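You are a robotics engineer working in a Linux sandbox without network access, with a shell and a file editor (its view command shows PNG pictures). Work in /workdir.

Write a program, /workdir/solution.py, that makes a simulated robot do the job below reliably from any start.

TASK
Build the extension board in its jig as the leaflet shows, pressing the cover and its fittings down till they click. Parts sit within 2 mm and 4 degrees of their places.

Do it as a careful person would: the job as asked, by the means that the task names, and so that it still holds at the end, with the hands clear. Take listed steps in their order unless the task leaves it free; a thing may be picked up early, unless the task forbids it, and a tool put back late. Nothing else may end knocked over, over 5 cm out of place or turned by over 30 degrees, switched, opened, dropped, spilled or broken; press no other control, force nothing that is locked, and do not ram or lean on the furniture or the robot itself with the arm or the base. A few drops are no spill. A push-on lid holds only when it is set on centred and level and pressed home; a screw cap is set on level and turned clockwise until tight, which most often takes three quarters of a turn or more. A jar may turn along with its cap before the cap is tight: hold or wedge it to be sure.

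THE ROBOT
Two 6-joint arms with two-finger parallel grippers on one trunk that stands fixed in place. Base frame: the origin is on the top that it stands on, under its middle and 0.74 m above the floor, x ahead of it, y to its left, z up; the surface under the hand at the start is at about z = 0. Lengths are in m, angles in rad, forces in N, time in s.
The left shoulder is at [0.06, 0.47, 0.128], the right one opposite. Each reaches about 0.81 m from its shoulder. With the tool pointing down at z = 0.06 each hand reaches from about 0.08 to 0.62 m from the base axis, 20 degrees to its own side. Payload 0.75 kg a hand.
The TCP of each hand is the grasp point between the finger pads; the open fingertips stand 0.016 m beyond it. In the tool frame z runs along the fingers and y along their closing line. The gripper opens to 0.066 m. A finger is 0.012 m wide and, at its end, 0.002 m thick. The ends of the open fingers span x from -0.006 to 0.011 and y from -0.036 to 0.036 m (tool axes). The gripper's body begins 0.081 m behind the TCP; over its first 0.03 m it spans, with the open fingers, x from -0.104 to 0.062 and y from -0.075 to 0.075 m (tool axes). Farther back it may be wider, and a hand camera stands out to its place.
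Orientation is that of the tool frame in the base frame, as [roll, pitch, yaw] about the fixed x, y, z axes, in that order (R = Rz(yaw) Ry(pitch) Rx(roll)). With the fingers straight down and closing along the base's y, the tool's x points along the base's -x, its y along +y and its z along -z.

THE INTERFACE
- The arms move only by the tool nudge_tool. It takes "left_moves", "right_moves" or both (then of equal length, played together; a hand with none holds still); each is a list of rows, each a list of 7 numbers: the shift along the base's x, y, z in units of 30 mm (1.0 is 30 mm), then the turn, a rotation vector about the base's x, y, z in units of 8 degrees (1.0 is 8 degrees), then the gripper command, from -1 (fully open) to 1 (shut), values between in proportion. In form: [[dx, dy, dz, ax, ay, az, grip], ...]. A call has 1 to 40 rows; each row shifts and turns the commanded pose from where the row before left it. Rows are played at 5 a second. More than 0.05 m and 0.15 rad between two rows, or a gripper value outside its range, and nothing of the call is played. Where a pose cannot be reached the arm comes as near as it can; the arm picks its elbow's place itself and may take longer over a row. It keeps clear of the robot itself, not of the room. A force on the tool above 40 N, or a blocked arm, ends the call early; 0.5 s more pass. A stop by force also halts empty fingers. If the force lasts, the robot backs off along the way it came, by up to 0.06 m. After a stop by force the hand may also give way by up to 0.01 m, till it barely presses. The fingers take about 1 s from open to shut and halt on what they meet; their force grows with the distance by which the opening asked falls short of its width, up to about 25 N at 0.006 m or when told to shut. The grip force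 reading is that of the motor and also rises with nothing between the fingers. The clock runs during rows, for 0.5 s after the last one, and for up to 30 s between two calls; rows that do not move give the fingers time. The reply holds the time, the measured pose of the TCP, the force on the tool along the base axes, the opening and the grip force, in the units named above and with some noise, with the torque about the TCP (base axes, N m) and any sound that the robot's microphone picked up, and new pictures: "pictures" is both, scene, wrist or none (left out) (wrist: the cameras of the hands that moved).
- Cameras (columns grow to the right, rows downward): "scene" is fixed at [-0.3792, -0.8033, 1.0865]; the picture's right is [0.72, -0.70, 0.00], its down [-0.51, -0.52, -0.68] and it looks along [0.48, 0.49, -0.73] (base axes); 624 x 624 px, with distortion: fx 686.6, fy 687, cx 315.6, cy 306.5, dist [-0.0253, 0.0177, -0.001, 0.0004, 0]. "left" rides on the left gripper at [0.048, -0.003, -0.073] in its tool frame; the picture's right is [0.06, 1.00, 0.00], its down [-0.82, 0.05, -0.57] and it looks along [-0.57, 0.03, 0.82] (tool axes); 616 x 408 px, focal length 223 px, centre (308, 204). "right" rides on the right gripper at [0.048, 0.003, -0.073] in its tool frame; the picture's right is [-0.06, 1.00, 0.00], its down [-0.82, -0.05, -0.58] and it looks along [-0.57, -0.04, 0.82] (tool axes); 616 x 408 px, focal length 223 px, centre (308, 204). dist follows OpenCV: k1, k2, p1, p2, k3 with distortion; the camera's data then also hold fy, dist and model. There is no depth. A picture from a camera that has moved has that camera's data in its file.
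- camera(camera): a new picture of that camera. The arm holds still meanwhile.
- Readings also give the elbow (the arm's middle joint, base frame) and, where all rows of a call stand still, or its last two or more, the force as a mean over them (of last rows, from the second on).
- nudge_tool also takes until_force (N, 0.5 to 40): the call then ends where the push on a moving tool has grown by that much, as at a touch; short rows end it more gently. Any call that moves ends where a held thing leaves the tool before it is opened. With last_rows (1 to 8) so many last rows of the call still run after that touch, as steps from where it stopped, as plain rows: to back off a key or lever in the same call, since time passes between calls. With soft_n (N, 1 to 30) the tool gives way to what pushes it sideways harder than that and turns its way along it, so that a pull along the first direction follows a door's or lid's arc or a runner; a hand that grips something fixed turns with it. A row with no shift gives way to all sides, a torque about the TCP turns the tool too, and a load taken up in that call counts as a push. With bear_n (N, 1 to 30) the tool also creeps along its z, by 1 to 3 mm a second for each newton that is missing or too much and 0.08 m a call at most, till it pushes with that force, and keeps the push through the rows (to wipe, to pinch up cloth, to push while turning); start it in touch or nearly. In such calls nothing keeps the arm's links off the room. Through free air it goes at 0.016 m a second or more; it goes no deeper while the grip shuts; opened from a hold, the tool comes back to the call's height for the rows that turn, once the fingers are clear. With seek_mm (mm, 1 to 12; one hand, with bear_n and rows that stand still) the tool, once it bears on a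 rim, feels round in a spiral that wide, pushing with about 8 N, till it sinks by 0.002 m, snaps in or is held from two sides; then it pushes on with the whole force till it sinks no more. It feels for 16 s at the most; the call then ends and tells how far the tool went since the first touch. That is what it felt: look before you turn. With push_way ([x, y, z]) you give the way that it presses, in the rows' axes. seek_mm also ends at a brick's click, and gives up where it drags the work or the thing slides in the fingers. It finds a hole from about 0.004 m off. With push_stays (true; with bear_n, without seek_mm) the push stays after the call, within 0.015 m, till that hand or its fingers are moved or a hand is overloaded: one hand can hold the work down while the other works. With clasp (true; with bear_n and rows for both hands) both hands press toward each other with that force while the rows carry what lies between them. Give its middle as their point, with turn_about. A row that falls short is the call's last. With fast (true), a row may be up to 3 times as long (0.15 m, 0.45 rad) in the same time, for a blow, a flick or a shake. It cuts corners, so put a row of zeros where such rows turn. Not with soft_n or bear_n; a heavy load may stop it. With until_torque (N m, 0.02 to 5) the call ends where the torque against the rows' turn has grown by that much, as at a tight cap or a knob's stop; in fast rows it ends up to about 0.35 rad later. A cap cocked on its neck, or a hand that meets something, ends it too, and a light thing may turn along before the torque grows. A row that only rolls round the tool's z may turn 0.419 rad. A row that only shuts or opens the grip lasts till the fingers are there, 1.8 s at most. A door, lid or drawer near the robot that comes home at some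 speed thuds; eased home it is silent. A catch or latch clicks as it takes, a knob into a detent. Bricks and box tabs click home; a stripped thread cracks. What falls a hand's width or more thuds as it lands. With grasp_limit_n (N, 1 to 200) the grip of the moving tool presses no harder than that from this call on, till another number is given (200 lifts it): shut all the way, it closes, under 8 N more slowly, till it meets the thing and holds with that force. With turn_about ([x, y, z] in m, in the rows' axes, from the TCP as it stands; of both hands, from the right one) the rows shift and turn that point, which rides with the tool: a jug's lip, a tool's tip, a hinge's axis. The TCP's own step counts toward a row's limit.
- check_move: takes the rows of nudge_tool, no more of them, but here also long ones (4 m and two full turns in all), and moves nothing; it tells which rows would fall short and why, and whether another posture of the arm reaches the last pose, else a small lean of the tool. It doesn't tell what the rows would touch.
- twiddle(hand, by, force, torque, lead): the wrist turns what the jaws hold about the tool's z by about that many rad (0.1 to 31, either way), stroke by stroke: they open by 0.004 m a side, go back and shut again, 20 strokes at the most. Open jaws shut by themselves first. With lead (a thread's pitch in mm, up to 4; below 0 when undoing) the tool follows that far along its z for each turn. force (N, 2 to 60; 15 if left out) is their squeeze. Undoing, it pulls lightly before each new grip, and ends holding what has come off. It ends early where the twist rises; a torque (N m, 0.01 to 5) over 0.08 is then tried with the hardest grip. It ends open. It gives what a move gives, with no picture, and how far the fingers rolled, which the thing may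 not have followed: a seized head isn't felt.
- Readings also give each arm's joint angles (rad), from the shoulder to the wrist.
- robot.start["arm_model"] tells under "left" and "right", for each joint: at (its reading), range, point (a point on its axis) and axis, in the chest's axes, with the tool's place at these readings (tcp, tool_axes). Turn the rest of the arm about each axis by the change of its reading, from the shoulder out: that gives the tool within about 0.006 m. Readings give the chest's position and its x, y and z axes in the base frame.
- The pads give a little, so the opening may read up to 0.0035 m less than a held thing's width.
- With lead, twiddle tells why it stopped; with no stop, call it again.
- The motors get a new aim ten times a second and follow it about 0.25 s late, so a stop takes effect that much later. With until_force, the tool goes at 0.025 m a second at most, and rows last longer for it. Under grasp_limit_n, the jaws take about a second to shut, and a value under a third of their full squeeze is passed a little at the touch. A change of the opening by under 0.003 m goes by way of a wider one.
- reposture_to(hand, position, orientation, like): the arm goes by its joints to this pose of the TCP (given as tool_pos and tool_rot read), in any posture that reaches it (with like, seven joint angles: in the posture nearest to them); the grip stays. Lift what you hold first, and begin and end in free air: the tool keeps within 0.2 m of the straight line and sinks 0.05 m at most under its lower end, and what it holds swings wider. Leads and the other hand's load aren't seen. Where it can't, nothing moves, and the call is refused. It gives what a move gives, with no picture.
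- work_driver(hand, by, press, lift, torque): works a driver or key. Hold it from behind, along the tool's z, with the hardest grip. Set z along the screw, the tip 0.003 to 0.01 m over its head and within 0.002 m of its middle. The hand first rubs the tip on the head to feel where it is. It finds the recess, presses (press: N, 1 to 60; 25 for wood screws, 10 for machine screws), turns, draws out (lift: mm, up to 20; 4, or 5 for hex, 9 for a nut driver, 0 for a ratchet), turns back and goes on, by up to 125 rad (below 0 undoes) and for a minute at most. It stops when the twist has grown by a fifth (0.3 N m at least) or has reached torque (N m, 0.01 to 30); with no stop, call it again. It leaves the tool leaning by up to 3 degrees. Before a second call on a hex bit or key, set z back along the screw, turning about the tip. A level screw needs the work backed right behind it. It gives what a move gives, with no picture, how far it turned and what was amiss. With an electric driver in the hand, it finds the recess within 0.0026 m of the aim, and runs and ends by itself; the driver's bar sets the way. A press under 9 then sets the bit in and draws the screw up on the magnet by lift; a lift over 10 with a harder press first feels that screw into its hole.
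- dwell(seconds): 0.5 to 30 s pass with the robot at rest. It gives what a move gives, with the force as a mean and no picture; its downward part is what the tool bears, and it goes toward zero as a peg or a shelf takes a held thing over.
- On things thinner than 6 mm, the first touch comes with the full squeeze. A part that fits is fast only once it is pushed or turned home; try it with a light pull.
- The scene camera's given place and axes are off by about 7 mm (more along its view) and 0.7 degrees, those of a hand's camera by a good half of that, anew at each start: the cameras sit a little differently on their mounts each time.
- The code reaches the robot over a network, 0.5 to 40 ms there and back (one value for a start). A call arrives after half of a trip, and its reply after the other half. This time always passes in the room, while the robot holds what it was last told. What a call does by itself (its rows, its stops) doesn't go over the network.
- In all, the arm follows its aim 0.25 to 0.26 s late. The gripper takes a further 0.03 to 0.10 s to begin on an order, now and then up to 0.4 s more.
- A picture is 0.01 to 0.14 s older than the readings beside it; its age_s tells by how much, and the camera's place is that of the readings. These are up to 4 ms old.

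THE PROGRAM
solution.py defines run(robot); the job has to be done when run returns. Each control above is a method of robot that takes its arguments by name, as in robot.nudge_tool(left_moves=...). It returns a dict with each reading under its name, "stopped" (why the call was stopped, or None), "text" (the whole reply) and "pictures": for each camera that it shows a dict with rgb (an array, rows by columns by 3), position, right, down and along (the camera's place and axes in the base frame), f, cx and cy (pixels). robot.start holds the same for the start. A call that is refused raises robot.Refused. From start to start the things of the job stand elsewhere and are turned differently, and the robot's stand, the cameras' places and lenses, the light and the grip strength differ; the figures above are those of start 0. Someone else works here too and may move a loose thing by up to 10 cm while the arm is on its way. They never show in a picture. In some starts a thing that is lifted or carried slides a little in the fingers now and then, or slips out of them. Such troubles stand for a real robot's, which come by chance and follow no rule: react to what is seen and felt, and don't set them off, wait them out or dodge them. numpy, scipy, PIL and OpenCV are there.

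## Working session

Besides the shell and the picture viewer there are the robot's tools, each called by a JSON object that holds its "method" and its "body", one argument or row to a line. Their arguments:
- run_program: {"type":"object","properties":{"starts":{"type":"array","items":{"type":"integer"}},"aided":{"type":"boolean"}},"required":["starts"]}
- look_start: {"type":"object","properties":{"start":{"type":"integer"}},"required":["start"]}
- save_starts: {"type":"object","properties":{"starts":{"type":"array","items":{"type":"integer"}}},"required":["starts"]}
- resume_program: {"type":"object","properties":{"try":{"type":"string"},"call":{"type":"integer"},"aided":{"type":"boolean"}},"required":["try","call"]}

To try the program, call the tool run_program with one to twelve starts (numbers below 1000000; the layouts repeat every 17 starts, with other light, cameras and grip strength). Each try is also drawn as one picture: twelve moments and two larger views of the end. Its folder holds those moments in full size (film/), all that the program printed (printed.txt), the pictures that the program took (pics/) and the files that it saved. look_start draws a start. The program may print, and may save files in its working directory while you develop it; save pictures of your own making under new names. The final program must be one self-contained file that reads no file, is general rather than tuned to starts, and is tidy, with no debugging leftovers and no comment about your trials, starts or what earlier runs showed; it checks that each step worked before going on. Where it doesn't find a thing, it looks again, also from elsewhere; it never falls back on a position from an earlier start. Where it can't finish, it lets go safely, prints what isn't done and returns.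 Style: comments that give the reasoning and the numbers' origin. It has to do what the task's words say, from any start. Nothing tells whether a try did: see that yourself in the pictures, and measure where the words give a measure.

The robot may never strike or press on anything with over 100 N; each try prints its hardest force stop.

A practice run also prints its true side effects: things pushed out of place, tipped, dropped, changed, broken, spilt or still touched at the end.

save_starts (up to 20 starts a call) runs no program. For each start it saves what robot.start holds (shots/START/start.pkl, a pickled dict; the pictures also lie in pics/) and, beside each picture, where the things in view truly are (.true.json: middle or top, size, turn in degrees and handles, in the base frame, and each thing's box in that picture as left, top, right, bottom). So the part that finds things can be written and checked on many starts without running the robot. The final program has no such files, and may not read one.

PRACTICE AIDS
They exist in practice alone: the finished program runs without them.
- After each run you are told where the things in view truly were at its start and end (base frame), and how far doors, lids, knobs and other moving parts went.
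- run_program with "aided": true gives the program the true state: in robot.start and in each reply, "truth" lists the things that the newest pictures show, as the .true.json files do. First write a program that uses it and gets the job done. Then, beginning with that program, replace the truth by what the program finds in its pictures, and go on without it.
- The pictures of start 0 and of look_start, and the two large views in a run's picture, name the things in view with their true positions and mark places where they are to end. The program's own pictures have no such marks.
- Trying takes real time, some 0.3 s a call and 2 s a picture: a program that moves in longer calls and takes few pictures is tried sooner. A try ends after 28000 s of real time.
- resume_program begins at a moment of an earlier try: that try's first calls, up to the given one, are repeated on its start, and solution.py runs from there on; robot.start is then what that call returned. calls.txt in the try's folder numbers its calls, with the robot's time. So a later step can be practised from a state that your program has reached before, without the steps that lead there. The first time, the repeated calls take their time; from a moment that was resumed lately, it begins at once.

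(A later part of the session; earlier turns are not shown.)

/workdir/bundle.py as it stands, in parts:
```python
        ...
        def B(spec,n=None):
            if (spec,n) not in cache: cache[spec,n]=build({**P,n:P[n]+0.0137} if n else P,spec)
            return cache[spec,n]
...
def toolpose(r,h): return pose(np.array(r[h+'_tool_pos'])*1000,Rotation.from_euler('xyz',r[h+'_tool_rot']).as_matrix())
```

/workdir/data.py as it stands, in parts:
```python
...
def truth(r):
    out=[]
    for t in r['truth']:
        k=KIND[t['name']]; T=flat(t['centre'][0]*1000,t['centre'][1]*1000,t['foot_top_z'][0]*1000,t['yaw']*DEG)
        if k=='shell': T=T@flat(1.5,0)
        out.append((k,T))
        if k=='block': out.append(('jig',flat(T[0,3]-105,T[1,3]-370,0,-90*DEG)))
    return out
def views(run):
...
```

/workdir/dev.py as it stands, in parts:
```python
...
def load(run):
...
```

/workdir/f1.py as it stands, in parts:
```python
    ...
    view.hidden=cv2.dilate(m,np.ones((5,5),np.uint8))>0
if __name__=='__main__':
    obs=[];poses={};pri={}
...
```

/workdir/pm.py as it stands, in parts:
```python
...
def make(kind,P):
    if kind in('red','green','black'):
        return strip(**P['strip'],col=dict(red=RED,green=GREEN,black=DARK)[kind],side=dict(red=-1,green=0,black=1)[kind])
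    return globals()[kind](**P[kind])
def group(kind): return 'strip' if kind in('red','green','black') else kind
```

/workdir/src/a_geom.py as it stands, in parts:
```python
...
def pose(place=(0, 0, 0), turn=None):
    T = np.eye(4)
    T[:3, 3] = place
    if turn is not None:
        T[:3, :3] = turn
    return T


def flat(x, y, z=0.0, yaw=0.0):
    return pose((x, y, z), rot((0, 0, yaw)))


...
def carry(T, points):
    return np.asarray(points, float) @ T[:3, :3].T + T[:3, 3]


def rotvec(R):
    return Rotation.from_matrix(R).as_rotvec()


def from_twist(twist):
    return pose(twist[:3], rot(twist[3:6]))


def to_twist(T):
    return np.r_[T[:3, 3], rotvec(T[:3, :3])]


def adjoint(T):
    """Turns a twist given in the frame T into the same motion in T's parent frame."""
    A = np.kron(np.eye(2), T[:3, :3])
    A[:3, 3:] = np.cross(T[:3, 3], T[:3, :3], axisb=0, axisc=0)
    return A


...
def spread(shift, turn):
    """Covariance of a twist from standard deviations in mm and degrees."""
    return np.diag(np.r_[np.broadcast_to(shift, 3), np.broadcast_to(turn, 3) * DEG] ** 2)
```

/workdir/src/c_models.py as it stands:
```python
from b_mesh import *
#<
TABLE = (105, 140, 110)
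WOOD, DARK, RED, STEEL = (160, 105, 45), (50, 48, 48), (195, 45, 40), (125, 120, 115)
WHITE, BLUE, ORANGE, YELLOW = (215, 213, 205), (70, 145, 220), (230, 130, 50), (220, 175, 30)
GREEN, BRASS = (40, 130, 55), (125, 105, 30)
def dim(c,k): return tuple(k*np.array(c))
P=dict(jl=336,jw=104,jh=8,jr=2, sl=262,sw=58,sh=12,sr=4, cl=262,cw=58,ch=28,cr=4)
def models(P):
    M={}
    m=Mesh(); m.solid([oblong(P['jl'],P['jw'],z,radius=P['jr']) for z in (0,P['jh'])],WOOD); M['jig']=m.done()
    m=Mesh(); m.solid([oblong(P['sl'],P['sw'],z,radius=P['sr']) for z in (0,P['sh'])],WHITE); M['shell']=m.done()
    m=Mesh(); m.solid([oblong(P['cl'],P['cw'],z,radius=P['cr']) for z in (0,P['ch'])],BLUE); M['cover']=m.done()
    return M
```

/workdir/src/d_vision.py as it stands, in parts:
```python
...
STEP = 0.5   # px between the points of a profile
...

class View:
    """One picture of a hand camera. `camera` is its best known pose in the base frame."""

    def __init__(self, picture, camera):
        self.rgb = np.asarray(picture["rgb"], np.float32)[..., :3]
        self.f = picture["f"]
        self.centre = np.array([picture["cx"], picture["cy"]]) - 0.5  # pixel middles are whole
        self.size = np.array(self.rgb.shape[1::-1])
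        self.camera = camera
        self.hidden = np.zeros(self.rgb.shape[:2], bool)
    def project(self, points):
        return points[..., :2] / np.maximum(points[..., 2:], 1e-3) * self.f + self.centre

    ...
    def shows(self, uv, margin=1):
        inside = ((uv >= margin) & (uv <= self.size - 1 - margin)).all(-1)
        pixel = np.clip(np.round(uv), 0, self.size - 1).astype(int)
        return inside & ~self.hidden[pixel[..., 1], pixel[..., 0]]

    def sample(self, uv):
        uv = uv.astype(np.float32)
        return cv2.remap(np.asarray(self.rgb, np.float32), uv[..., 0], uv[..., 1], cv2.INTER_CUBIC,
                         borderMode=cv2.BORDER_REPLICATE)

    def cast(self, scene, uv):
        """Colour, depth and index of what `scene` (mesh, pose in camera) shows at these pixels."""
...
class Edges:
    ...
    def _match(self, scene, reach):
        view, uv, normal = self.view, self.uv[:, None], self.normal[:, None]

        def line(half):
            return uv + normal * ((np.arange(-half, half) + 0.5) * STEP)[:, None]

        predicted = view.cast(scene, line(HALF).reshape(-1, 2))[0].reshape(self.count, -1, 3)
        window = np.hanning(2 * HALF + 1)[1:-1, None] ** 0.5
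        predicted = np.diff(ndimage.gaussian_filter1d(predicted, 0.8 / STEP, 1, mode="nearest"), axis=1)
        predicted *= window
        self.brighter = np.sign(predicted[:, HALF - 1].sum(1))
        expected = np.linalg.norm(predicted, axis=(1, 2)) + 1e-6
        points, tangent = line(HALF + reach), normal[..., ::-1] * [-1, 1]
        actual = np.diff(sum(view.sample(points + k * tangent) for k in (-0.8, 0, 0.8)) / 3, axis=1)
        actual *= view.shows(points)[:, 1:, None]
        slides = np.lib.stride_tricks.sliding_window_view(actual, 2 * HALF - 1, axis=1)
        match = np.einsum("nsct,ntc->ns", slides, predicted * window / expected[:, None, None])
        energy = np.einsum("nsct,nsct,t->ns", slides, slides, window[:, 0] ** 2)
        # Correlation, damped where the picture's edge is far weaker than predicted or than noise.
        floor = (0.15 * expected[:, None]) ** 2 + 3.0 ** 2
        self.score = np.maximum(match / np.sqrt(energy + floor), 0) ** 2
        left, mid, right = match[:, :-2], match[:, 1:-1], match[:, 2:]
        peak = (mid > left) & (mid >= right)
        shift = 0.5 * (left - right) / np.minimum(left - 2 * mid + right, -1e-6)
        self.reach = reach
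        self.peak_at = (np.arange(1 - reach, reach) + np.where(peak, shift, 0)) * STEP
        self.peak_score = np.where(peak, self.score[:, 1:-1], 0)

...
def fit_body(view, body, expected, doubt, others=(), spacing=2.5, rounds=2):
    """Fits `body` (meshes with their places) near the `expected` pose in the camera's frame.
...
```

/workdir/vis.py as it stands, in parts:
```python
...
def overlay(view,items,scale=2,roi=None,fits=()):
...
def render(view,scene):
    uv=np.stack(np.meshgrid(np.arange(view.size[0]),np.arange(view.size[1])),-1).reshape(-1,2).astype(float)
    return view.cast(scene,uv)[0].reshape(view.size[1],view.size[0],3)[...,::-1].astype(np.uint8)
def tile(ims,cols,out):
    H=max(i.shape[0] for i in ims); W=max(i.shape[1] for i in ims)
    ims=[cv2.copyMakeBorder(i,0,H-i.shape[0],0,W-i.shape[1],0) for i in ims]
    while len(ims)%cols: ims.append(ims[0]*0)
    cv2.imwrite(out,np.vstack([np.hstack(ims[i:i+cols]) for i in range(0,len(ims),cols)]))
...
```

View /workdir/v/a.png

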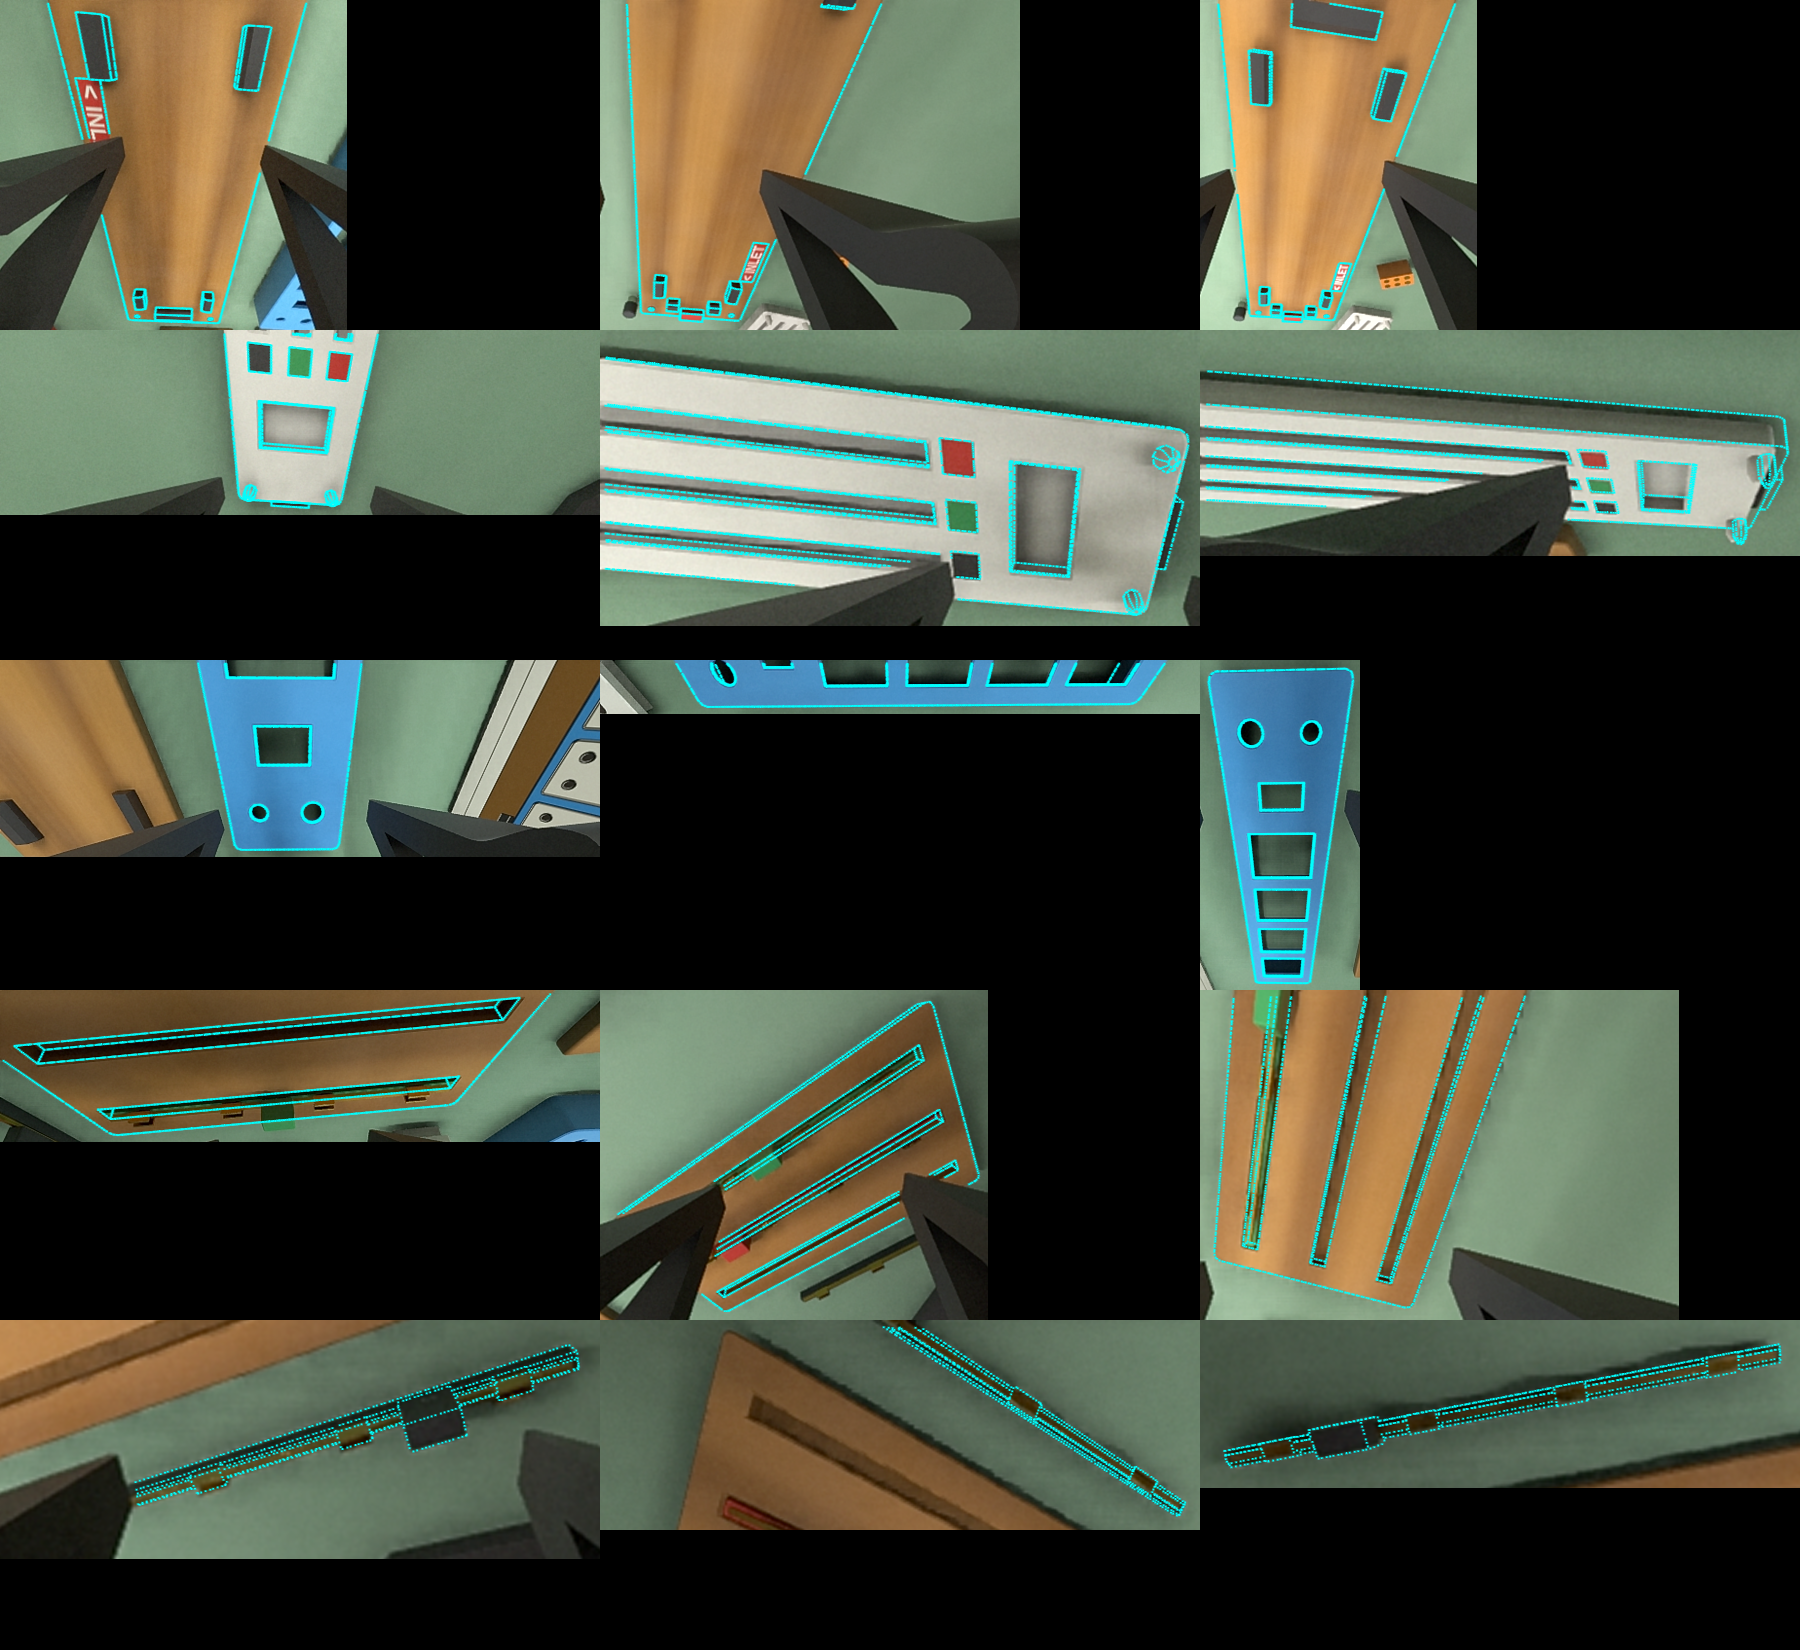

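```bash
cd /workdir; export OMP_NUM_THREADS=1 OPENBLAS_NUM_THREADS=1; python3 - <<'E'
import pickle
P=pickle.load(open('v/P.pkl','rb'))
P['jig'].update(l=329,w=109.6,h=10,r=2.6,sx=108,sl=24,iy=29.7,st=10,sh=8,ch=4,cw=3,ew=40,ey=21,el=12,bx=-155.3,bl=14,bw=24,bh=5.5,lx=-70,ly=-44.2,ll=50,lw=12,scx=154.5,scy=43.3,scr=3.5)
P['strip'].update(w=5.3,h=8,rl=174,rw=2.6,rh=10.5,kp=46,kl=9.5,kw=6.2,kh=13.3,tl=16,tw=8,tx=46)
P['terminal'].update(h=19,dx=4.5,dy=10,dr=3)
P['socket'].update(h=19,r=2.5,bl=34,bw=38,bh=12,ey=11.3,er=3.9,px=9.5,py=-10.8,pr=2.8)
P['switch'].update(h=18.8,bl=14,bw=22,bh=11,rl=13,rw=20.7,r0=19.6,r1=22)
P['fuse'].update(h=21.3,sr=4.8,sh=9.7); P['lens'].update(h=18,tr=4,th=20.7,sr=3.8,sh=9.3)
pickle.dump(P,open('v/P.pkl','wb'))
E
cat > b2.py <<'E'
from data import *
PP=pickle.load(open('v/P.pkl','rb'))
L,vs=views('005_start5'); tr=truth(L[0][2]); ims=[]
for idx,k,j in [(10,'jig',0),(16,'jig',0),(88,'jig',0),(114,'black',0),(106,'red',0),(110,'red',0),(94,'socket',1),(96,'socket',1),(98,'socket',1)]:
    v=[v for v in vs if v.index==idx][0]; W=[w for kk,w in tr if kk==k][j]; T=inv(v.camera)@W; m=pm.make(k,PP)
    C=spread([3,3,1],1)+adjoint(inv(T))@spread(5,2.5)@adjoint(inv(T)).T
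    f=fit_body(v,[(m,np.eye(4))],T,C); f=fit_body(v,[(m,np.eye(4))],f.T,C/16); print(k,f.quality,f.count)
    uv=v.project(carry(f.T,f.edges.X)); lo=np.clip(uv.min(0)-8,0,600); hi=np.clip(uv.max(0)+8,0,[616,408]); sc=min(620/(hi-lo)[0],430/(hi-lo)[1],7)
    ims.append(overlay(v,[],sc,(*lo,*hi),fits=[f]))
tile(ims,3,'v/a.png')
E
python3 b2.py
```

```text
jig 0.39571594558154777 449
jig 0.5658443863089666 427
jig 0.537978922181333 389
black 0.29606327342950234 450
red 0.1416865623287353 450
red 0.20836462299189754 450
socket 0.5244696564237799 223
socket 0.5496391825528982 181
socket 0.4829434485155139 212
```

View /workdir/v/a.png

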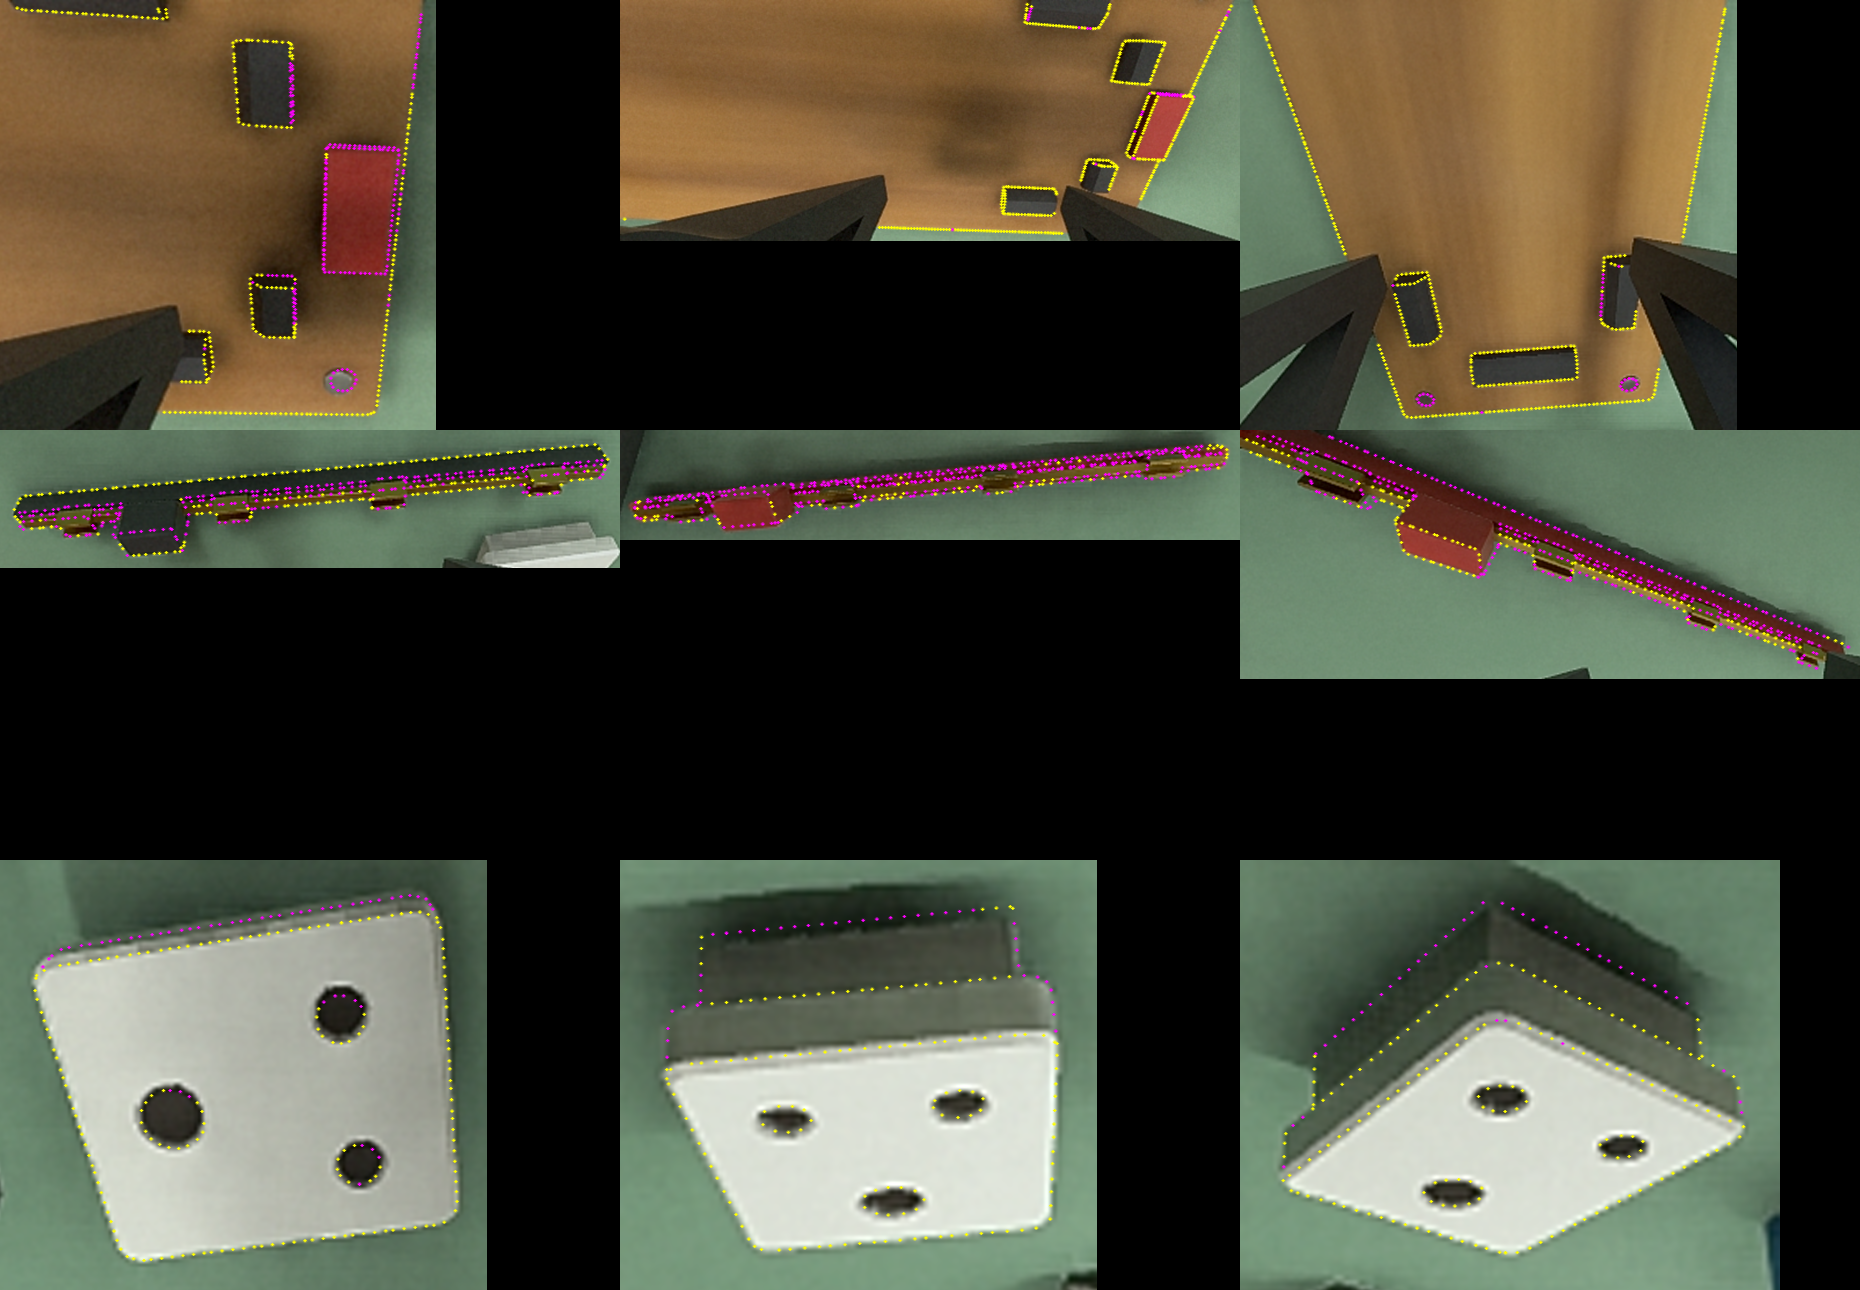

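```bash
cd /workdir; export OMP_NUM_THREADS=1 OPENBLAS_NUM_THREADS=1; python3 - <<'E'
s=open('src/d_vision.py').read()
s=s.replace('''class View:
''','''SHADE=[0.4]
def slopes(profiles):
    """Colour slopes along profiles. Shadows change only brightness, so its slope counts less."""
    slope = np.diff(profiles, axis=1)
    hue = ndimage.gaussian_filter1d(profiles[:, 1:] + profiles[:, :-1], 2 / STEP, 1, mode="nearest") + 4
    hue /= np.linalg.norm(hue, axis=2, keepdims=True)
    brightening = (slope * hue).sum(2, keepdims=True)
    return slope - brightening * hue + SHADE[0] * brightening / np.sqrt(3)


class View:
''',1)
s=s.replace('predicted = np.diff(ndimage.gaussian_filter1d(predicted, 0.8 / STEP, 1, mode="nearest"), axis=1)','predicted = slopes(ndimage.gaussian_filter1d(predicted, 0.8 / STEP, 1, mode="nearest"))')
s=s.replace('actual = np.diff(sum(view.sample(points + k * tangent) for k in (-0.8, 0, 0.8)) / 3, axis=1)','actual = slopes(sum(view.sample(points + k * tangent) for k in (-0.8, 0, 0.8)) / 3)')
s=s.replace("** 2 + 3.0 ** 2","** 2 + 2.0 ** 2")
open('src/d_vision.py','w').write(s)
E
python3 b2.py
cat > b3.py <<'E'
from data import *
PP=pickle.load(open('v/P.pkl','rb'))
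from collections import defaultdict
for run in ('005_start5','006_start0','006_start2','006_start7'):
  L,vs=views(run); tr=truth(L[0][2])
  for hand in ('left','right'):
    S=defaultdict(list)
    for v in vs:
      if v.hand!=hand or isinstance(v.note,tuple) and v.note[0] in('step','finger'): continue
      for k,W in tr:
        if k in('leaflet','block') or W[2,3]>2: continue
        T=inv(v.camera)@W; m=pm.make(k,PP); c=carry(T,(m.low+m.high)/2); pts=carry(T,m.corners); vis=(v.shows(v.project(pts))&(pts[:,2]>20)).mean()
        if np.linalg.norm(c)>230 or vis<.5 or len(S[k,'n'])>5: continue
        C=spread([3,3,1],1)+adjoint(inv(T))@spread(5,2.5)@adjoint(inv(T)).T
        f=fit_body(v,[(m,np.eye(4))],T,C); f=fit_body(v,[(m,np.eye(4))],f.T,C/16)
        if f.quality<.35: continue
        S[k,'n'].append([1,1,1])
        m2=copy.copy(m); m2.normals=m.normals; im=render(v,[(m,f.T)])[...,::-1].astype(int); code=im[...,0]*65536+im[...,1]*256+im[...,2]
        m2.colours=np.c_[np.arange(len(m.colours))+1,np.ones((len(m.colours),2))]*1000.
        uv=np.stack(np.meshgrid(np.arange(616),np.arange(408)),-1).reshape(-1,2).astype(float)
        col,d,o=v.cast([(m2,f.T)],uv); fid=np.where(o>=0,np.round(col[:,0]/col[:,1])-1,-1).astype(int).reshape(408,616)
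        ok=(ndimage.maximum_filter(fid,3)==ndimage.minimum_filter(fid,3))&~v.hidden
        near=ndimage.binary_dilation(fid>=0,iterations=20)&~ndimage.binary_dilation(fid>=0,iterations=6)&~v.hidden
        tab=np.median(v.rgb[near],0); S['table',''].append(tab)
        for fi in np.unique(fid[ok]):
            if fi<0: continue
            S[pm.group(k)[:5],tuple(m.colours[fi].astype(int).tolist()),'top' if m.normals[fi,2]>.6 else 'side'].append(np.median(v.rgb[ok&(fid==fi)],0)*140/tab[1])
    print(run,hand,'table',np.median(S['table',''],0))
    if run in('005_start5','006_start0'):
      for k,x in S.items():
        if len(k)==3: print('  ',*k,np.median(x,0).round().astype(int),len(x),end=';')
      print()
E
python3 b3.py
```

```text
jig 0.3476859040556702 448
jig 0.5080963153623271 434
jig 0.5750258105082515 387
black 0.24557753026398038 450
red 0.24247034161243042 450
red 0.30488325991114984 450
socket 0.45086177752424017 252
socket 0.5225012253754234 181
socket 0.4514874098237435 210
005_start5 left table [ 91. 116.  90.]
   termi (230, 130, 50) side [95 59 19] 7;   termi (230, 130, 50) top [228 132  52] 4;   termi (125, 105, 30) top [116  81  25] 24;   jig (160, 105, 45) side [94 70 36] 1;   jig (160, 105, 45) top [151  99  50] 3;   jig (195, 45, 40) top [170  54  44] 5;   jig (125, 120, 115) top [88 83 71] 6;   jig (50, 48, 48) side [37 27 16] 40;   jig (50, 48, 48) top [54 51 46] 16;   cover (49, 101, 154) side [22 56 89] 2;   cover (70, 145, 220) side [33 69 87] 2;   cover (70, 145, 220) top [ 91 173 225] 1;   cover (21, 43, 66) side [15 35 48] 1;   cover (22, 34, 28) top [34 47 40] 1;   jig (195, 45, 40) side [49  9  1] 1;   fuse (50, 48, 48) side [24 31 24] 27;   fuse (50, 48, 48) top [48 49 45] 6;   shell (193, 191, 184) top [240 236 216] 10;   shell (161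, 159, 153) side [101 100  90] 28;   shell (118, 117, 112) top [144 143 132] 14;   shell (161, 159, 153) top [172 171 157] 6;   shell (195, 45, 40) top [197  56  45] 5;   shell (40, 130, 55) top [ 66 158  83] 6;   shell (50, 48, 48) top [45 47 42] 11;   shell (215, 213, 205) top [253 252 230] 14;   shell (215, 213, 205) side [165 166 146] 62;   shell (50, 48, 48) side [10 17  5] 1;   lens (220, 175, 30) side [143 121  19] 42;   lens (220, 175, 30) top [227 184  37] 4;   lens (140, 160, 135) side [74 78 64] 6;   switc (50, 48, 48) side [24 29 23] 9;   switc (50, 48, 48) top [38 33 29] 3;   switc (195, 45, 40) top [188  45  32] 3;   fuse (140, 160, 135) side [56 70 49] 12;   switc (195, 45, 40) side [73 15  9] 2;
005_start5 right table [ 81. 109.  85.]
   socke (150, 149, 143) side [75 81 68] 5;   socke (215, 213, 205) side [118 123 102] 13;   socke (215, 213, 205) top [251 257 239] 6;   socke (50, 48, 48) top [34 33 26] 17;   cover (70, 145, 220) top [ 87 165 242] 5;   cover (49, 101, 154) side [11 47 68] 31;   cover (22, 34, 28) top [47 67 53] 4;   cover (21, 43, 66) side [ 9 27 39] 4;   cover (70, 145, 220) side [29 64 82] 4;   jig (160, 105, 45) top [135  94  49] 1;   jig (195, 45, 40) top [184  86  76] 2;   jig (125, 120, 115) top [127 133 127] 2;   jig (50, 48, 48) side [31 22 13] 13;   jig (50, 48, 48) top [59 61 57] 6;   jig (195, 45, 40) side [56 11  1] 1;   stand (96, 63, 27) side [28 25  2] 12;   stand (48, 31, 13) top [43 40 11] 3;   stand (160, 105, 45) top [107  74  36] 2;
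006_start0 left table [69. 86. 67.]
   jig (160, 105, 45) top [169 107  52] 6;   jig (195, 45, 40) top [219  68  58] 11;   jig (125, 120, 115) top [97 95 89] 12;   jig (50, 48, 48) side [39 28 22] 54;   jig (50, 48, 48) top [56 52 51] 29;   jig (195, 45, 40) side [70 14  0] 5;   cover (49, 101, 154) side [13 41 68] 10;   cover (70, 145, 220) side [31 54 59] 3;   cover (70, 145, 220) top [ 85 172 239] 2;   cover (21, 43, 66) side [ 6 20 31] 2;   cover (22, 34, 28) top [67 86 69] 2;   termi (230, 130, 50) side [150  83  32] 8;   termi (230, 130, 50) top [270 135  39] 4;   termi (125, 105, 30) top [82 47  1] 24;   switc (50, 48, 48) top [35 23 20] 6;   switc (195, 45, 40) top [231  43  30] 6;   shell (161, 159, 153) side [99 91 81] 24;   shell (118, 117, 112) top [174 164 153] 18;   shell (161, 159, 153) top [195 185 173] 6;   shell (195, 45, 40) top [210  51  41] 6;   shell (40, 130, 55) top [ 61 156  78] 6;   shell (50, 48, 48) top [49 47 43] 8;   shell (215, 213, 205) top [275 262 248] 7;   shell (215, 213, 205) side [197 187 172] 19;   switc (50, 48, 48) side [33 37 30] 2;   fuse (50, 48, 48) side [21 26 20] 4;   fuse (50, 48, 48) top [55 53 51] 1;   shell (193, 191, 184) top [226 212 199] 1;
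006_start0 right table [ 87.  110.   86.5]
   jig (160, 105, 45) top [169 111  58] 6;   jig (195, 45, 40) top [199  69  59] 11;   jig (125, 120, 115) top [69 67 63] 18;   jig (50, 48, 48) side [37 29 26] 68;   jig (50, 48, 48) top [56 53 53] 37;   jig (195, 45, 40) side [61 12  3] 4;   cover (49, 101, 154) side [12 40 66] 8;   cover (70, 145, 220) side [37 62 68] 2;   cover (70, 145, 220) top [ 79 165 229] 2;   cover (21, 43, 66) side [ 6 15 22] 2;   cover (22, 34, 28) top [54 68 60] 2;   termi (230, 130, 50) side [137  81  37] 2;   termi (230, 130, 50) top [264 135  42] 1;   termi (125, 105, 30) top [72 45  4] 6;   strip (50, 48, 48) side [24 31 22] 6;   strip (125, 105, 30) side [90 88 29] 2;   strip (125, 105, 30) top [67 48 10] 21;   stand (96, 63, 27) side [67 49 21] 29;   stand (48, 31, 13) top [86 55 22] 18;   stand (160, 105, 45) top [144  94  49] 6;   strip (50, 48, 48) top [34 34 31] 4;   stand (160, 105, 45) side [36 30 15] 1;
006_start2 left table [118. 151. 120.]
006_start2 right table [118.  147.5 114.5]
006_start7 left table [ 86. 106.  84.]
006_start7 right table [104.  134.5 108.5]
```

```bash
cd /workdir; export OMP_NUM_THREADS=1 OPENBLAS_NUM_THREADS=1; cat > b4.py <<'E'
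from data import *
PP=pickle.load(open('v/P.pkl','rb')); np.set_printoptions(precision=0)
for run,idx in (('005_start5',88),('006_start0',None),('006_start7',None)):
    L,vs=views(run); tr=truth(L[0][2]); k='jig'
    v=[v for v in vs if v.index==idx or idx is None and isinstance(v.note,tuple) and v.note[0]=='step'][0]; W=[w for kk,w in tr if kk==k][0]; T=inv(v.camera)@W; m=pm.make(k,PP)
    C=spread([3,3,1],1)+adjoint(inv(T))@spread(5,2.5)@adjoint(inv(T)).T
    f=fit_body(v,[(m,np.eye(4))],T,C); f=fit_body(v,[(m,np.eye(4))],f.T,C/16); e=f.edges
    s=(e.X[:,1]>54)&(e.X[:,2]>9)&(np.abs(e.X[:,0])<150)
    print(run,f.quality,s.sum(),np.round(np.median(e.peak_score[s].max(1))*100))
    p=v.sample(e.uv[s,None]+e.normal[s,None]*np.arange(-5,5.1,.5)[:,None])
    print(p.mean(0).T); print('noise',np.diff(p[:,:4],axis=1).std((0,1)))
E
python3 b4.py
```

```text
005_start5 0.5750258105082515 59 84.0
[[ 94.  93.  93.  92.  92.  92.  92.  94.  98. 107. 120. 134. 147. 157. 162. 164. 164. 164. 164. 164. 164.]
 [126. 125. 125. 124. 124. 124. 123. 121. 118. 116. 115. 115. 116. 118. 119. 119. 119. 119. 119. 119. 119.]
 [ 99.  98.  98.  97.  97.  97.  96.  93.  88.  82.  75.  69.  65.  62.  60.  59.  58.  58.  58.  59.  59.]]
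noise [1. 1. 1.]
006_start0 0.5765769577197567 63 76.0
[[ 76.  76.  75.  75.  75.  75.  76.  78.  83.  90. 100. 111. 122. 131. 137. 140. 140. 140. 139. 138. 137.]
 [ 96.  95.  95.  94.  94.  94.  93.  91.  90.  89.  88.  89.  90.  92.  93.  93.  93.  92.  91.  91.  90.]
 [ 75.  74.  74.  73.  73.  73.  71.  69.  66.  63.  59.  55.  53.  51.  49.  48.  47.  46.  45.  45.  45.]]
noise [1. 1. 1.]
006_start7 0.5932805079115862 75 64.0
[[ 68.  69.  69.  69.  70.  70.  71.  73.  79.  89. 104. 121. 136. 148. 154. 157. 157. 156. 155. 155. 154.]
 [ 84.  85.  85.  85.  86.  86.  85.  83.  82.  83.  87.  92.  98. 101. 102. 102. 101. 100.  99.  99.  98.]
 [ 67.  67.  68.  68.  68.  68.  67.  64.  61.  59.  59.  59.  59.  59.  57.  55.  53.  52.  52.  51.  51.]]
noise [2. 3. 3.]
```

```bash
cd /workdir; export OMP_NUM_THREADS=1 OPENBLAS_NUM_THREADS=1; sed -i 's/gaussian_filter1d(predicted, 0.8 \/ STEP/gaussian_filter1d(predicted, 1.0 \/ STEP/; s/SHADE=\[0.4\]/SHADE=[0.5]/' src/d_vision.py
sed -i 's/^TABLE = .*/TABLE = (110, 140, 110)/; s/^WOOD, DARK.*/WOOD, DARK, RED, STEEL = (160, 105, 52), (50, 48, 46), (205, 52, 42), (95, 95, 90)/; s/^WHITE, BLUE.*/WHITE, BLUE, ORANGE, YELLOW = (250, 248, 232), (84, 168, 235), (245, 133, 45), (230, 185, 37)/; s/^GREEN, BRASS.*/GREEN, BRASS = (60, 155, 80), (110, 85, 22)/' pm.py; sed -i 's/^TABLE = .*/TABLE = (110, 140, 110)/' src/c_models.py
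cat > k1.py <<'E'
from data import *
PP=pickle.load(open('v/P.pkl','rb')); M={k:pm.make(k,PP) for k in('jig','cover','shell','stand')}
out={}
for run in ('006_start0','006_start2','006_start7'):
    L,vs=views(run); tr=dict(truth(L[0][2])); rec=[]
    for v in vs:
        if not(isinstance(v.note,tuple) and v.note[0] in('pic','step')): continue
        fits={}
        for k,m in M.items():
            T=inv(v.camera)@tr[k]; c=carry(T,(m.low+m.high)/2); pts=carry(T,m.corners); vis=(v.shows(v.project(pts))&(pts[:,2]>20)).mean()
            if np.linalg.norm(c)>300 or vis<.3: continue
            C=spread([3,3,1],1)+adjoint(inv(T))@spread(6,2.5)@adjoint(inv(T)).T
            f=fit_body(v,[(m,np.eye(4))],T,C); f=fit_body(v,[(m,np.eye(4))],f.T,C/9)
            if f.quality>.4: fits[k]=(f.T,f.information,f.quality)
        r=v.reply; h=v.hand
        rec.append(dict(h=h,note=v.note,i=v.index,fits=fits,q=np.array(r[h+'_joint angles'])[[0,1,3,4,5,6]],tool=toolpose(r,h),mount=v.mount,F=np.r_[r[h+'_contact_force'],r[h+'_torque']]))
    out[run]=(tr,rec); print(run,len(rec),sum('jig' in x['fits'] for x in rec))
pickle.dump(out,open('v/k1.pkl','wb'))
E
time python3 k1.py
python3 - <<'E'
from data import *
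out=pickle.load(open('v/k1.pkl','rb'))
for run,(tr,rec) in out.items():
  for h in('left','right'):
    D=[]
    for x in rec:
        if x['h']==h and 'jig' in x['fits'] and x['note'][0]=='pic':
            true=tr['jig']@inv(x['fits']['jig'][0])@x['mount']
            D.append(np.r_[true[:3,3]-x['tool'][:3,3],rotvec(true[:3,:3]@x['tool'][:3,:3].T)/DEG])
    print(run,h,len(D),np.mean(D,0),np.std(D,0))
tr,rec=out['006_start0']
for x in rec:
    if x['h']=='left' and x['note'][0]=='step' and 'jig' in x['fits']:
        true=tr['jig']@inv(x['fits']['jig'][0])@x['mount']
        print(x['note'][1][:3,3]*1000,x['tool'][:3,3],np.r_[true[:3,3]-x['tool'][:3,3],rotvec(true[:3,:3]@x['tool'][:3,:3].T)/DEG],(x['q']*1000).astype(int))
E
```

```text
006_start0 114 91
006_start2 114 90
006_start7 113 91
006_start0 left 22 [-0.95 -0.29  3.17 -0.08  0.48  3.69] [1.04 0.88 0.76 0.42 0.42 0.11]
006_start0 right 21 [-0.64  0.66  3.02  0.09  0.14 -0.42] [0.83 0.77 0.47 0.15 0.37 0.08]
006_start2 left 21 [-2.05  2.06  1.26 -2.    3.12  1.01] [1.51 1.12 1.39 0.24 0.35 0.74]
006_start2 right 21 [ 4.29  5.81 -4.71 -3.03 -6.13  1.23] [0.93 1.32 1.45 0.43 0.45 0.94]
006_start7 left 21 [-1.81 -2.57  1.15 -0.37 -0.06 -1.76] [0.65 0.71 0.47 0.26 0.41 0.13]
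006_start7 right 22 [-1.52 -1.68 -0.75 -0.04  1.56 -0.85] [0.88 0.95 0.9  0.2  0.38 0.26]
[253.  35.  90.] [249.3  36.6  74.6] [-0.34 -1.25  3.41 -0.08  0.77  3.82] [1157  492 1384    2 1302 2723]
[256.  35.  90.] [251.5  37.6  75. ] [-0.39 -1.16  3.07 -0.09  0.76  3.79] [1152  492 1384    2 1302 2721]
[253.  35.  90.] [251.6  37.6  75.1] [-0.13 -1.13  3.13 -0.07  0.84  3.78] [1152  490 1384    2 1304 2721]
[250.  35.  90.] [251.6  37.6  75.2] [-0.22 -1.05  3.13 -0.09  0.8   3.75] [1152  490 1384    2 1302 2721]
[247.  35.  90.] [248.2  37.8  74.6] [-0.4  -1.37  3.33 -0.16  0.77  3.74] [1159  487 1393    2 1300 2730]
[244.  35.  90.] [246.4  37.8  74.4] [-0.53 -1.4   3.18 -0.16  0.84  3.76] [1164  485 1398    2 1297 2735]
[247.  35.  90.] [246.3  37.8  74.5] [-0.57 -1.35  3.25 -0.06  0.79  3.76] [1164  485 1398    2 1297 2735]
[250.  35.  90.] [246.2  38.1  74.7] [-0.55 -1.32  3.23 -0.09  0.83  3.76] [1164  483 1398    2 1299 2733]
[250.  38.  90.] [245.8  38.8  74. ] [-0.23 -1.2   3.49 -0.15  0.85  3.84] [1162  482 1403    2 1295 2731]
[250.  41.  90.] [246.8  42.   74.5] [-0.34 -1.33  3.43 -0.13  0.84  3.75] [1159  473 1415    2 1290 2728]
[250.  38.  90.] [246.7  42.4  74.6] [-0.23 -1.28  3.49 -0.14  0.97  3.75] [1159  473 1415    2 1293 2728]
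[250.  35.  90.] [247.6  39.8  78.3] [-0.11 -1.25  3.36 -0.16  0.95  3.74] [1159  473 1403    2 1297 2728]
[250.  32.  90.] [249.1  37.2  81.6] [-0.5  -1.25  3.33 -0.11  0.93  3.74] [1159  475 1389    2 1302 2728]
[250.  29.  90.] [250.   35.2  81.7] [-0.43 -1.44  3.4  -0.03  0.83  3.75] [1159  480 1379    2 1304 2728]
[250.  32.  90.] [249.9  34.6  80.9] [-0.29 -1.06  3.5  -0.1   0.87  3.77] [1159  480 1381    2 1300 2728]
[250.  35.  90.] [249.   36.7  78. ] [-0.19 -1.14  3.33 -0.19  0.84  3.78] [1159  480 1393    2 1295 2728]
[250.  35.  93.] [248.8  37.1  78. ] [-0.08 -1.08  3.35 -0.16  0.92  3.78] [1159  480 1393    2 1297 2728]
[250.  35.  96.] [248.3  38.9  78.1] [-0.28 -1.47  3.43 -0.05  0.84  3.77] [1159  480 1393    2 1304 2728]
[250.  35.  93.] [248.5  38.5  78.2] [-0.28 -1.47  3.44 -0.15  0.84  3.77] [1159  478 1393    2 1302 2728]
[250.  35.  90.] [249.   37.5  77.2] [-0.46 -1.25  3.34 -0.12  0.88  3.77] [1159  478 1398    2 1292 2728]
[250.  35.  87.] [248.7  37.3  76. ] [-0.19 -1.27  3.23 -0.12  0.8   3.78] [1159  478 1401    2 1285 2728]
[250.  35.  84.] [249.1  37.2  74.7] [-0.4  -1.36  3.31 -0.07  0.9   3.78] [1159  478 1407    2 1276 2728]
[250.  35.  87.] [248.5  38.6  74.7] [-0.45 -1.39  3.34 -0.11  0.81  3.78] [1159  478 1407    2 1285 2728]
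[250.  35.  90.] [248.2  39.5  76.2] [-0.46 -1.54  3.46 -0.08  0.84  3.74] [1159  478 1401    2 1297 2728]
real	0m57.639s
user	0m57.042s
sys	0m0.523s
```

```bash
cd /workdir; export OMP_NUM_THREADS=1 OPENBLAS_NUM_THREADS=1; cat > k2.py <<'E'
from data import *
from scipy.optimize import least_squares
out=pickle.load(open('v/k1.pkl','rb'))
def chain(h):
    s=1 if h=='left' else -1
    ax=np.array([[0,0,-s],[0,1,0],[0,1,0],[0,0,-s],[0,1,0],[0,0,-s]],float)
    pt=np.array([[60,470*s,0],[60,470*s,128],[119.5,470*s,428],[119.5,470*s,428],[119.5,470*s,728],[119.5,470*s,728]])
    return ax,pt,pose((119.5,470*s,927.7))
def fk(h,q):
    ax,pt,T0=chain(h); T=np.eye(4);A=[];Pn=[]
    for a,p,x in zip(ax,pt,q):
        A.append(T[:3,:3]@a);Pn.append(carry(T,p)); R=rot(a*x); T=T@pose(p-R@p,R)
    return T@T0,np.array(A),np.array(Pn)
def grav(h,q):
    T,A,Pn=fk(h,q); cm=[(.5*(Pn[1]+Pn[2]),.6,1),(.5*(Pn[2]+Pn[4]),.6,3),(.5*(Pn[4]+T[:3,3]),.7,5)]
    return np.array([sum(A[j]@np.cross((c-Pn[j])/1000,[0,0,-9.81*m]) for c,m,k in cm if k>=j) for j in range(6)])
if __name__=='__main__':
 for run,(tr,rec) in out.items():
  for h in('left','right'):
    X=[x for x in rec if x['h']==h and x['fits']]
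    for x in X: x['g']=grav(h,x['q'])
    ks=['jig','cover','shell','stand']
    def res(p,mode,full=False):
        r=[];raw=[]
        for x in X:
            if x['note'][0]=='step' and x['i']%6: continue
            dq=p[:6]*.01+(p[6:12]*x['g']*.001 if mode else 0)
            T=fk(h,x['q']+dq)[0]@inv(fk(h,x['q'])[0])@x['tool']@from_twist(p[12:18]*[1,1,1,DEG,DEG,DEG])
            for k,(F,I,q) in x['fits'].items():
                j=ks.index(k); W=tr[k]@flat(p[18+4*j],p[19+4*j],p[20+4*j],p[21+4*j]*DEG)
                true=W@inv(F)@x['mount']; e=to_twist(inv(T)@true); B=adjoint(inv(F)@x['mount']); 
                C=np.linalg.inv(B.T@I@B+1e-3*np.eye(6))+spread(.3,.15)
                z=np.linalg.solve(np.linalg.cholesky(C),e); r.append(z/np.sqrt(1+z@z/30))
                if k=='jig': raw.append(e*[1,1,1,57.3,57.3,57.3])
        if full: return np.array(raw),np.concatenate(r)
        return np.r_[np.concatenate(r),p[:6]/5,p[6:12]/10,p[12:18]/[.7,.7,.7,.3,.3,.3],p[18:]/np.r_[3,3,3,1,np.tile([.4,.4,.1,.4],3)]]
    for mode in(0,1):
        p=least_squares(res,np.zeros(34),args=(mode,),max_nfev=8).x; raw,z=res(p,mode,True)
        print(run,h,mode,'off',p[:6]*10,'c',p[6:12][[1,2,4]],'mnt',p[12:18],'jig',p[18:22],'\n     sd',raw.std(0),'z %.2f'%z.std())
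E
time python3 k2.py
```

```text
006_start0 left 0 off [-1.13  0.05 -9.19  9.32 11.17 62.27] c [-0.  0. -0.] mnt [ 0.37 -0.01 -0.52  0.05  0.   -0.03] jig [ 0.26 -0.03  0.01  0.02] 
     sd [0.65 0.55 0.79 0.38 0.29 0.13] z 0.93
006_start0 left 1 off [ -1.06  -0.15 -13.15   9.17  11.85  62.1 ] c [-0.04  1.3   2.32] mnt [ 0.38  0.02 -0.23  0.05  0.02 -0.03] jig [ 0.22 -0.09  0.02  0.01] 
     sd [0.66 0.54 0.78 0.39 0.28 0.13] z 0.93
006_start0 right 0 off [ 1.69 -0.9  -8.53  0.14  8.89 10.33] c [ 0. -0.  0.] mnt [ 0.5   0.01 -0.33 -0.07  0.01  0.01] jig [ 0.15  0.31  0.1  -0.07] 
     sd [0.64 0.52 0.44 0.24 0.28 0.07] z 0.85
006_start0 right 1 off [  1.7    0.1  -13.13   0.24   9.47  10.06] c [-0.17  1.43 -0.05] mnt [ 0.53  0.01 -0.21 -0.09  0.03  0.01] jig [ 0.12  0.33  0.1  -0.05] 
     sd [0.61 0.51 0.42 0.24 0.29 0.07] z 0.83
006_start2 left 0 off [-26.48  -4.02   6.31  70.27  -0.01 -18.35] c [-0.  0. -0.] mnt [ 0.55  0.14 -1.17  0.13 -0.03  0.01] jig [1.65 0.82 0.72 0.23] 
     sd [0.42 0.44 0.45 0.21 0.13 0.12] z 1.09
006_start2 left 1 off [-26.35 -15.83   7.01  69.9   -0.53 -18.3 ] c [ 1.35  1.16 -1.28] mnt [ 0.51  0.12 -0.35  0.12 -0.03  0.  ] jig [0.95 0.36 0.63 0.23] 
     sd [0.44 0.41 0.41 0.18 0.13 0.12] z 1.06
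006_start2 right 0 off [  43.32   20.38  -10.98 -114.33   -8.51   31.47] c [-0. -0.  0.] mnt [ 0.2   0.05 -2.19 -0.18 -0.21  0.03] jig [ 1.68 -2.33  0.8   0.55] 
     sd [0.61 0.75 0.9  0.43 0.25 0.07] z 1.18
006_start2 right 1 off [  43.93   12.19   -3.13 -115.36   -9.49   31.49] c [ 1.12 -1.96  3.34] mnt [ 0.14  0.02 -1.75 -0.17 -0.19  0.03] jig [ 2.   -2.6   0.44  0.59] 
     sd [0.56 0.74 1.03 0.38 0.23 0.07] z 1.14
006_start7 left 0 off [  7.24   5.41  -9.04  -2.69   0.62 -27.64] c [-0.  0.  0.] mnt [ 0.41 -0.05 -1.2   0.19 -0.17  0.02] jig [ 0.02 -0.23 -0.05 -0.3 ] 
     sd [0.45 0.41 0.44 0.17 0.24 0.11] z 0.98
006_start7 left 1 off [  7.45   0.16 -11.08  -2.67   1.11 -27.83] c [0.63 1.12 0.05] mnt [ 0.37 -0.08 -0.65  0.17 -0.17  0.02] jig [-0.31 -0.43 -0.1  -0.32] 
     sd [0.47 0.41 0.43 0.18 0.23 0.11] z 0.97
006_start7 right 0 off [-8.03  7.56 -3.33 25.78  7.18  2.86] c [ 0.  0. -0.] mnt [ 1.   -0.11 -2.54 -0.1  -0.17  0.01] jig [-1.14  0.2   0.89 -0.07] 
     sd [0.46 0.32 0.45 0.22 0.18 0.11] z 1.04
006_start7 right 1 off [-7.62 -8.8  -6.65 25.1   6.14  3.18] c [ 1.94  3.09 -2.58] mnt [ 0.92 -0.09 -1.38 -0.11 -0.14  0.01] jig [-0.08 -0.23  0.67 -0.07] 
     sd [0.5  0.37 0.4  0.23 0.18 0.11] z 0.98
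real	1m3.041s
user	1m2.421s
sys	0m0.055s
```

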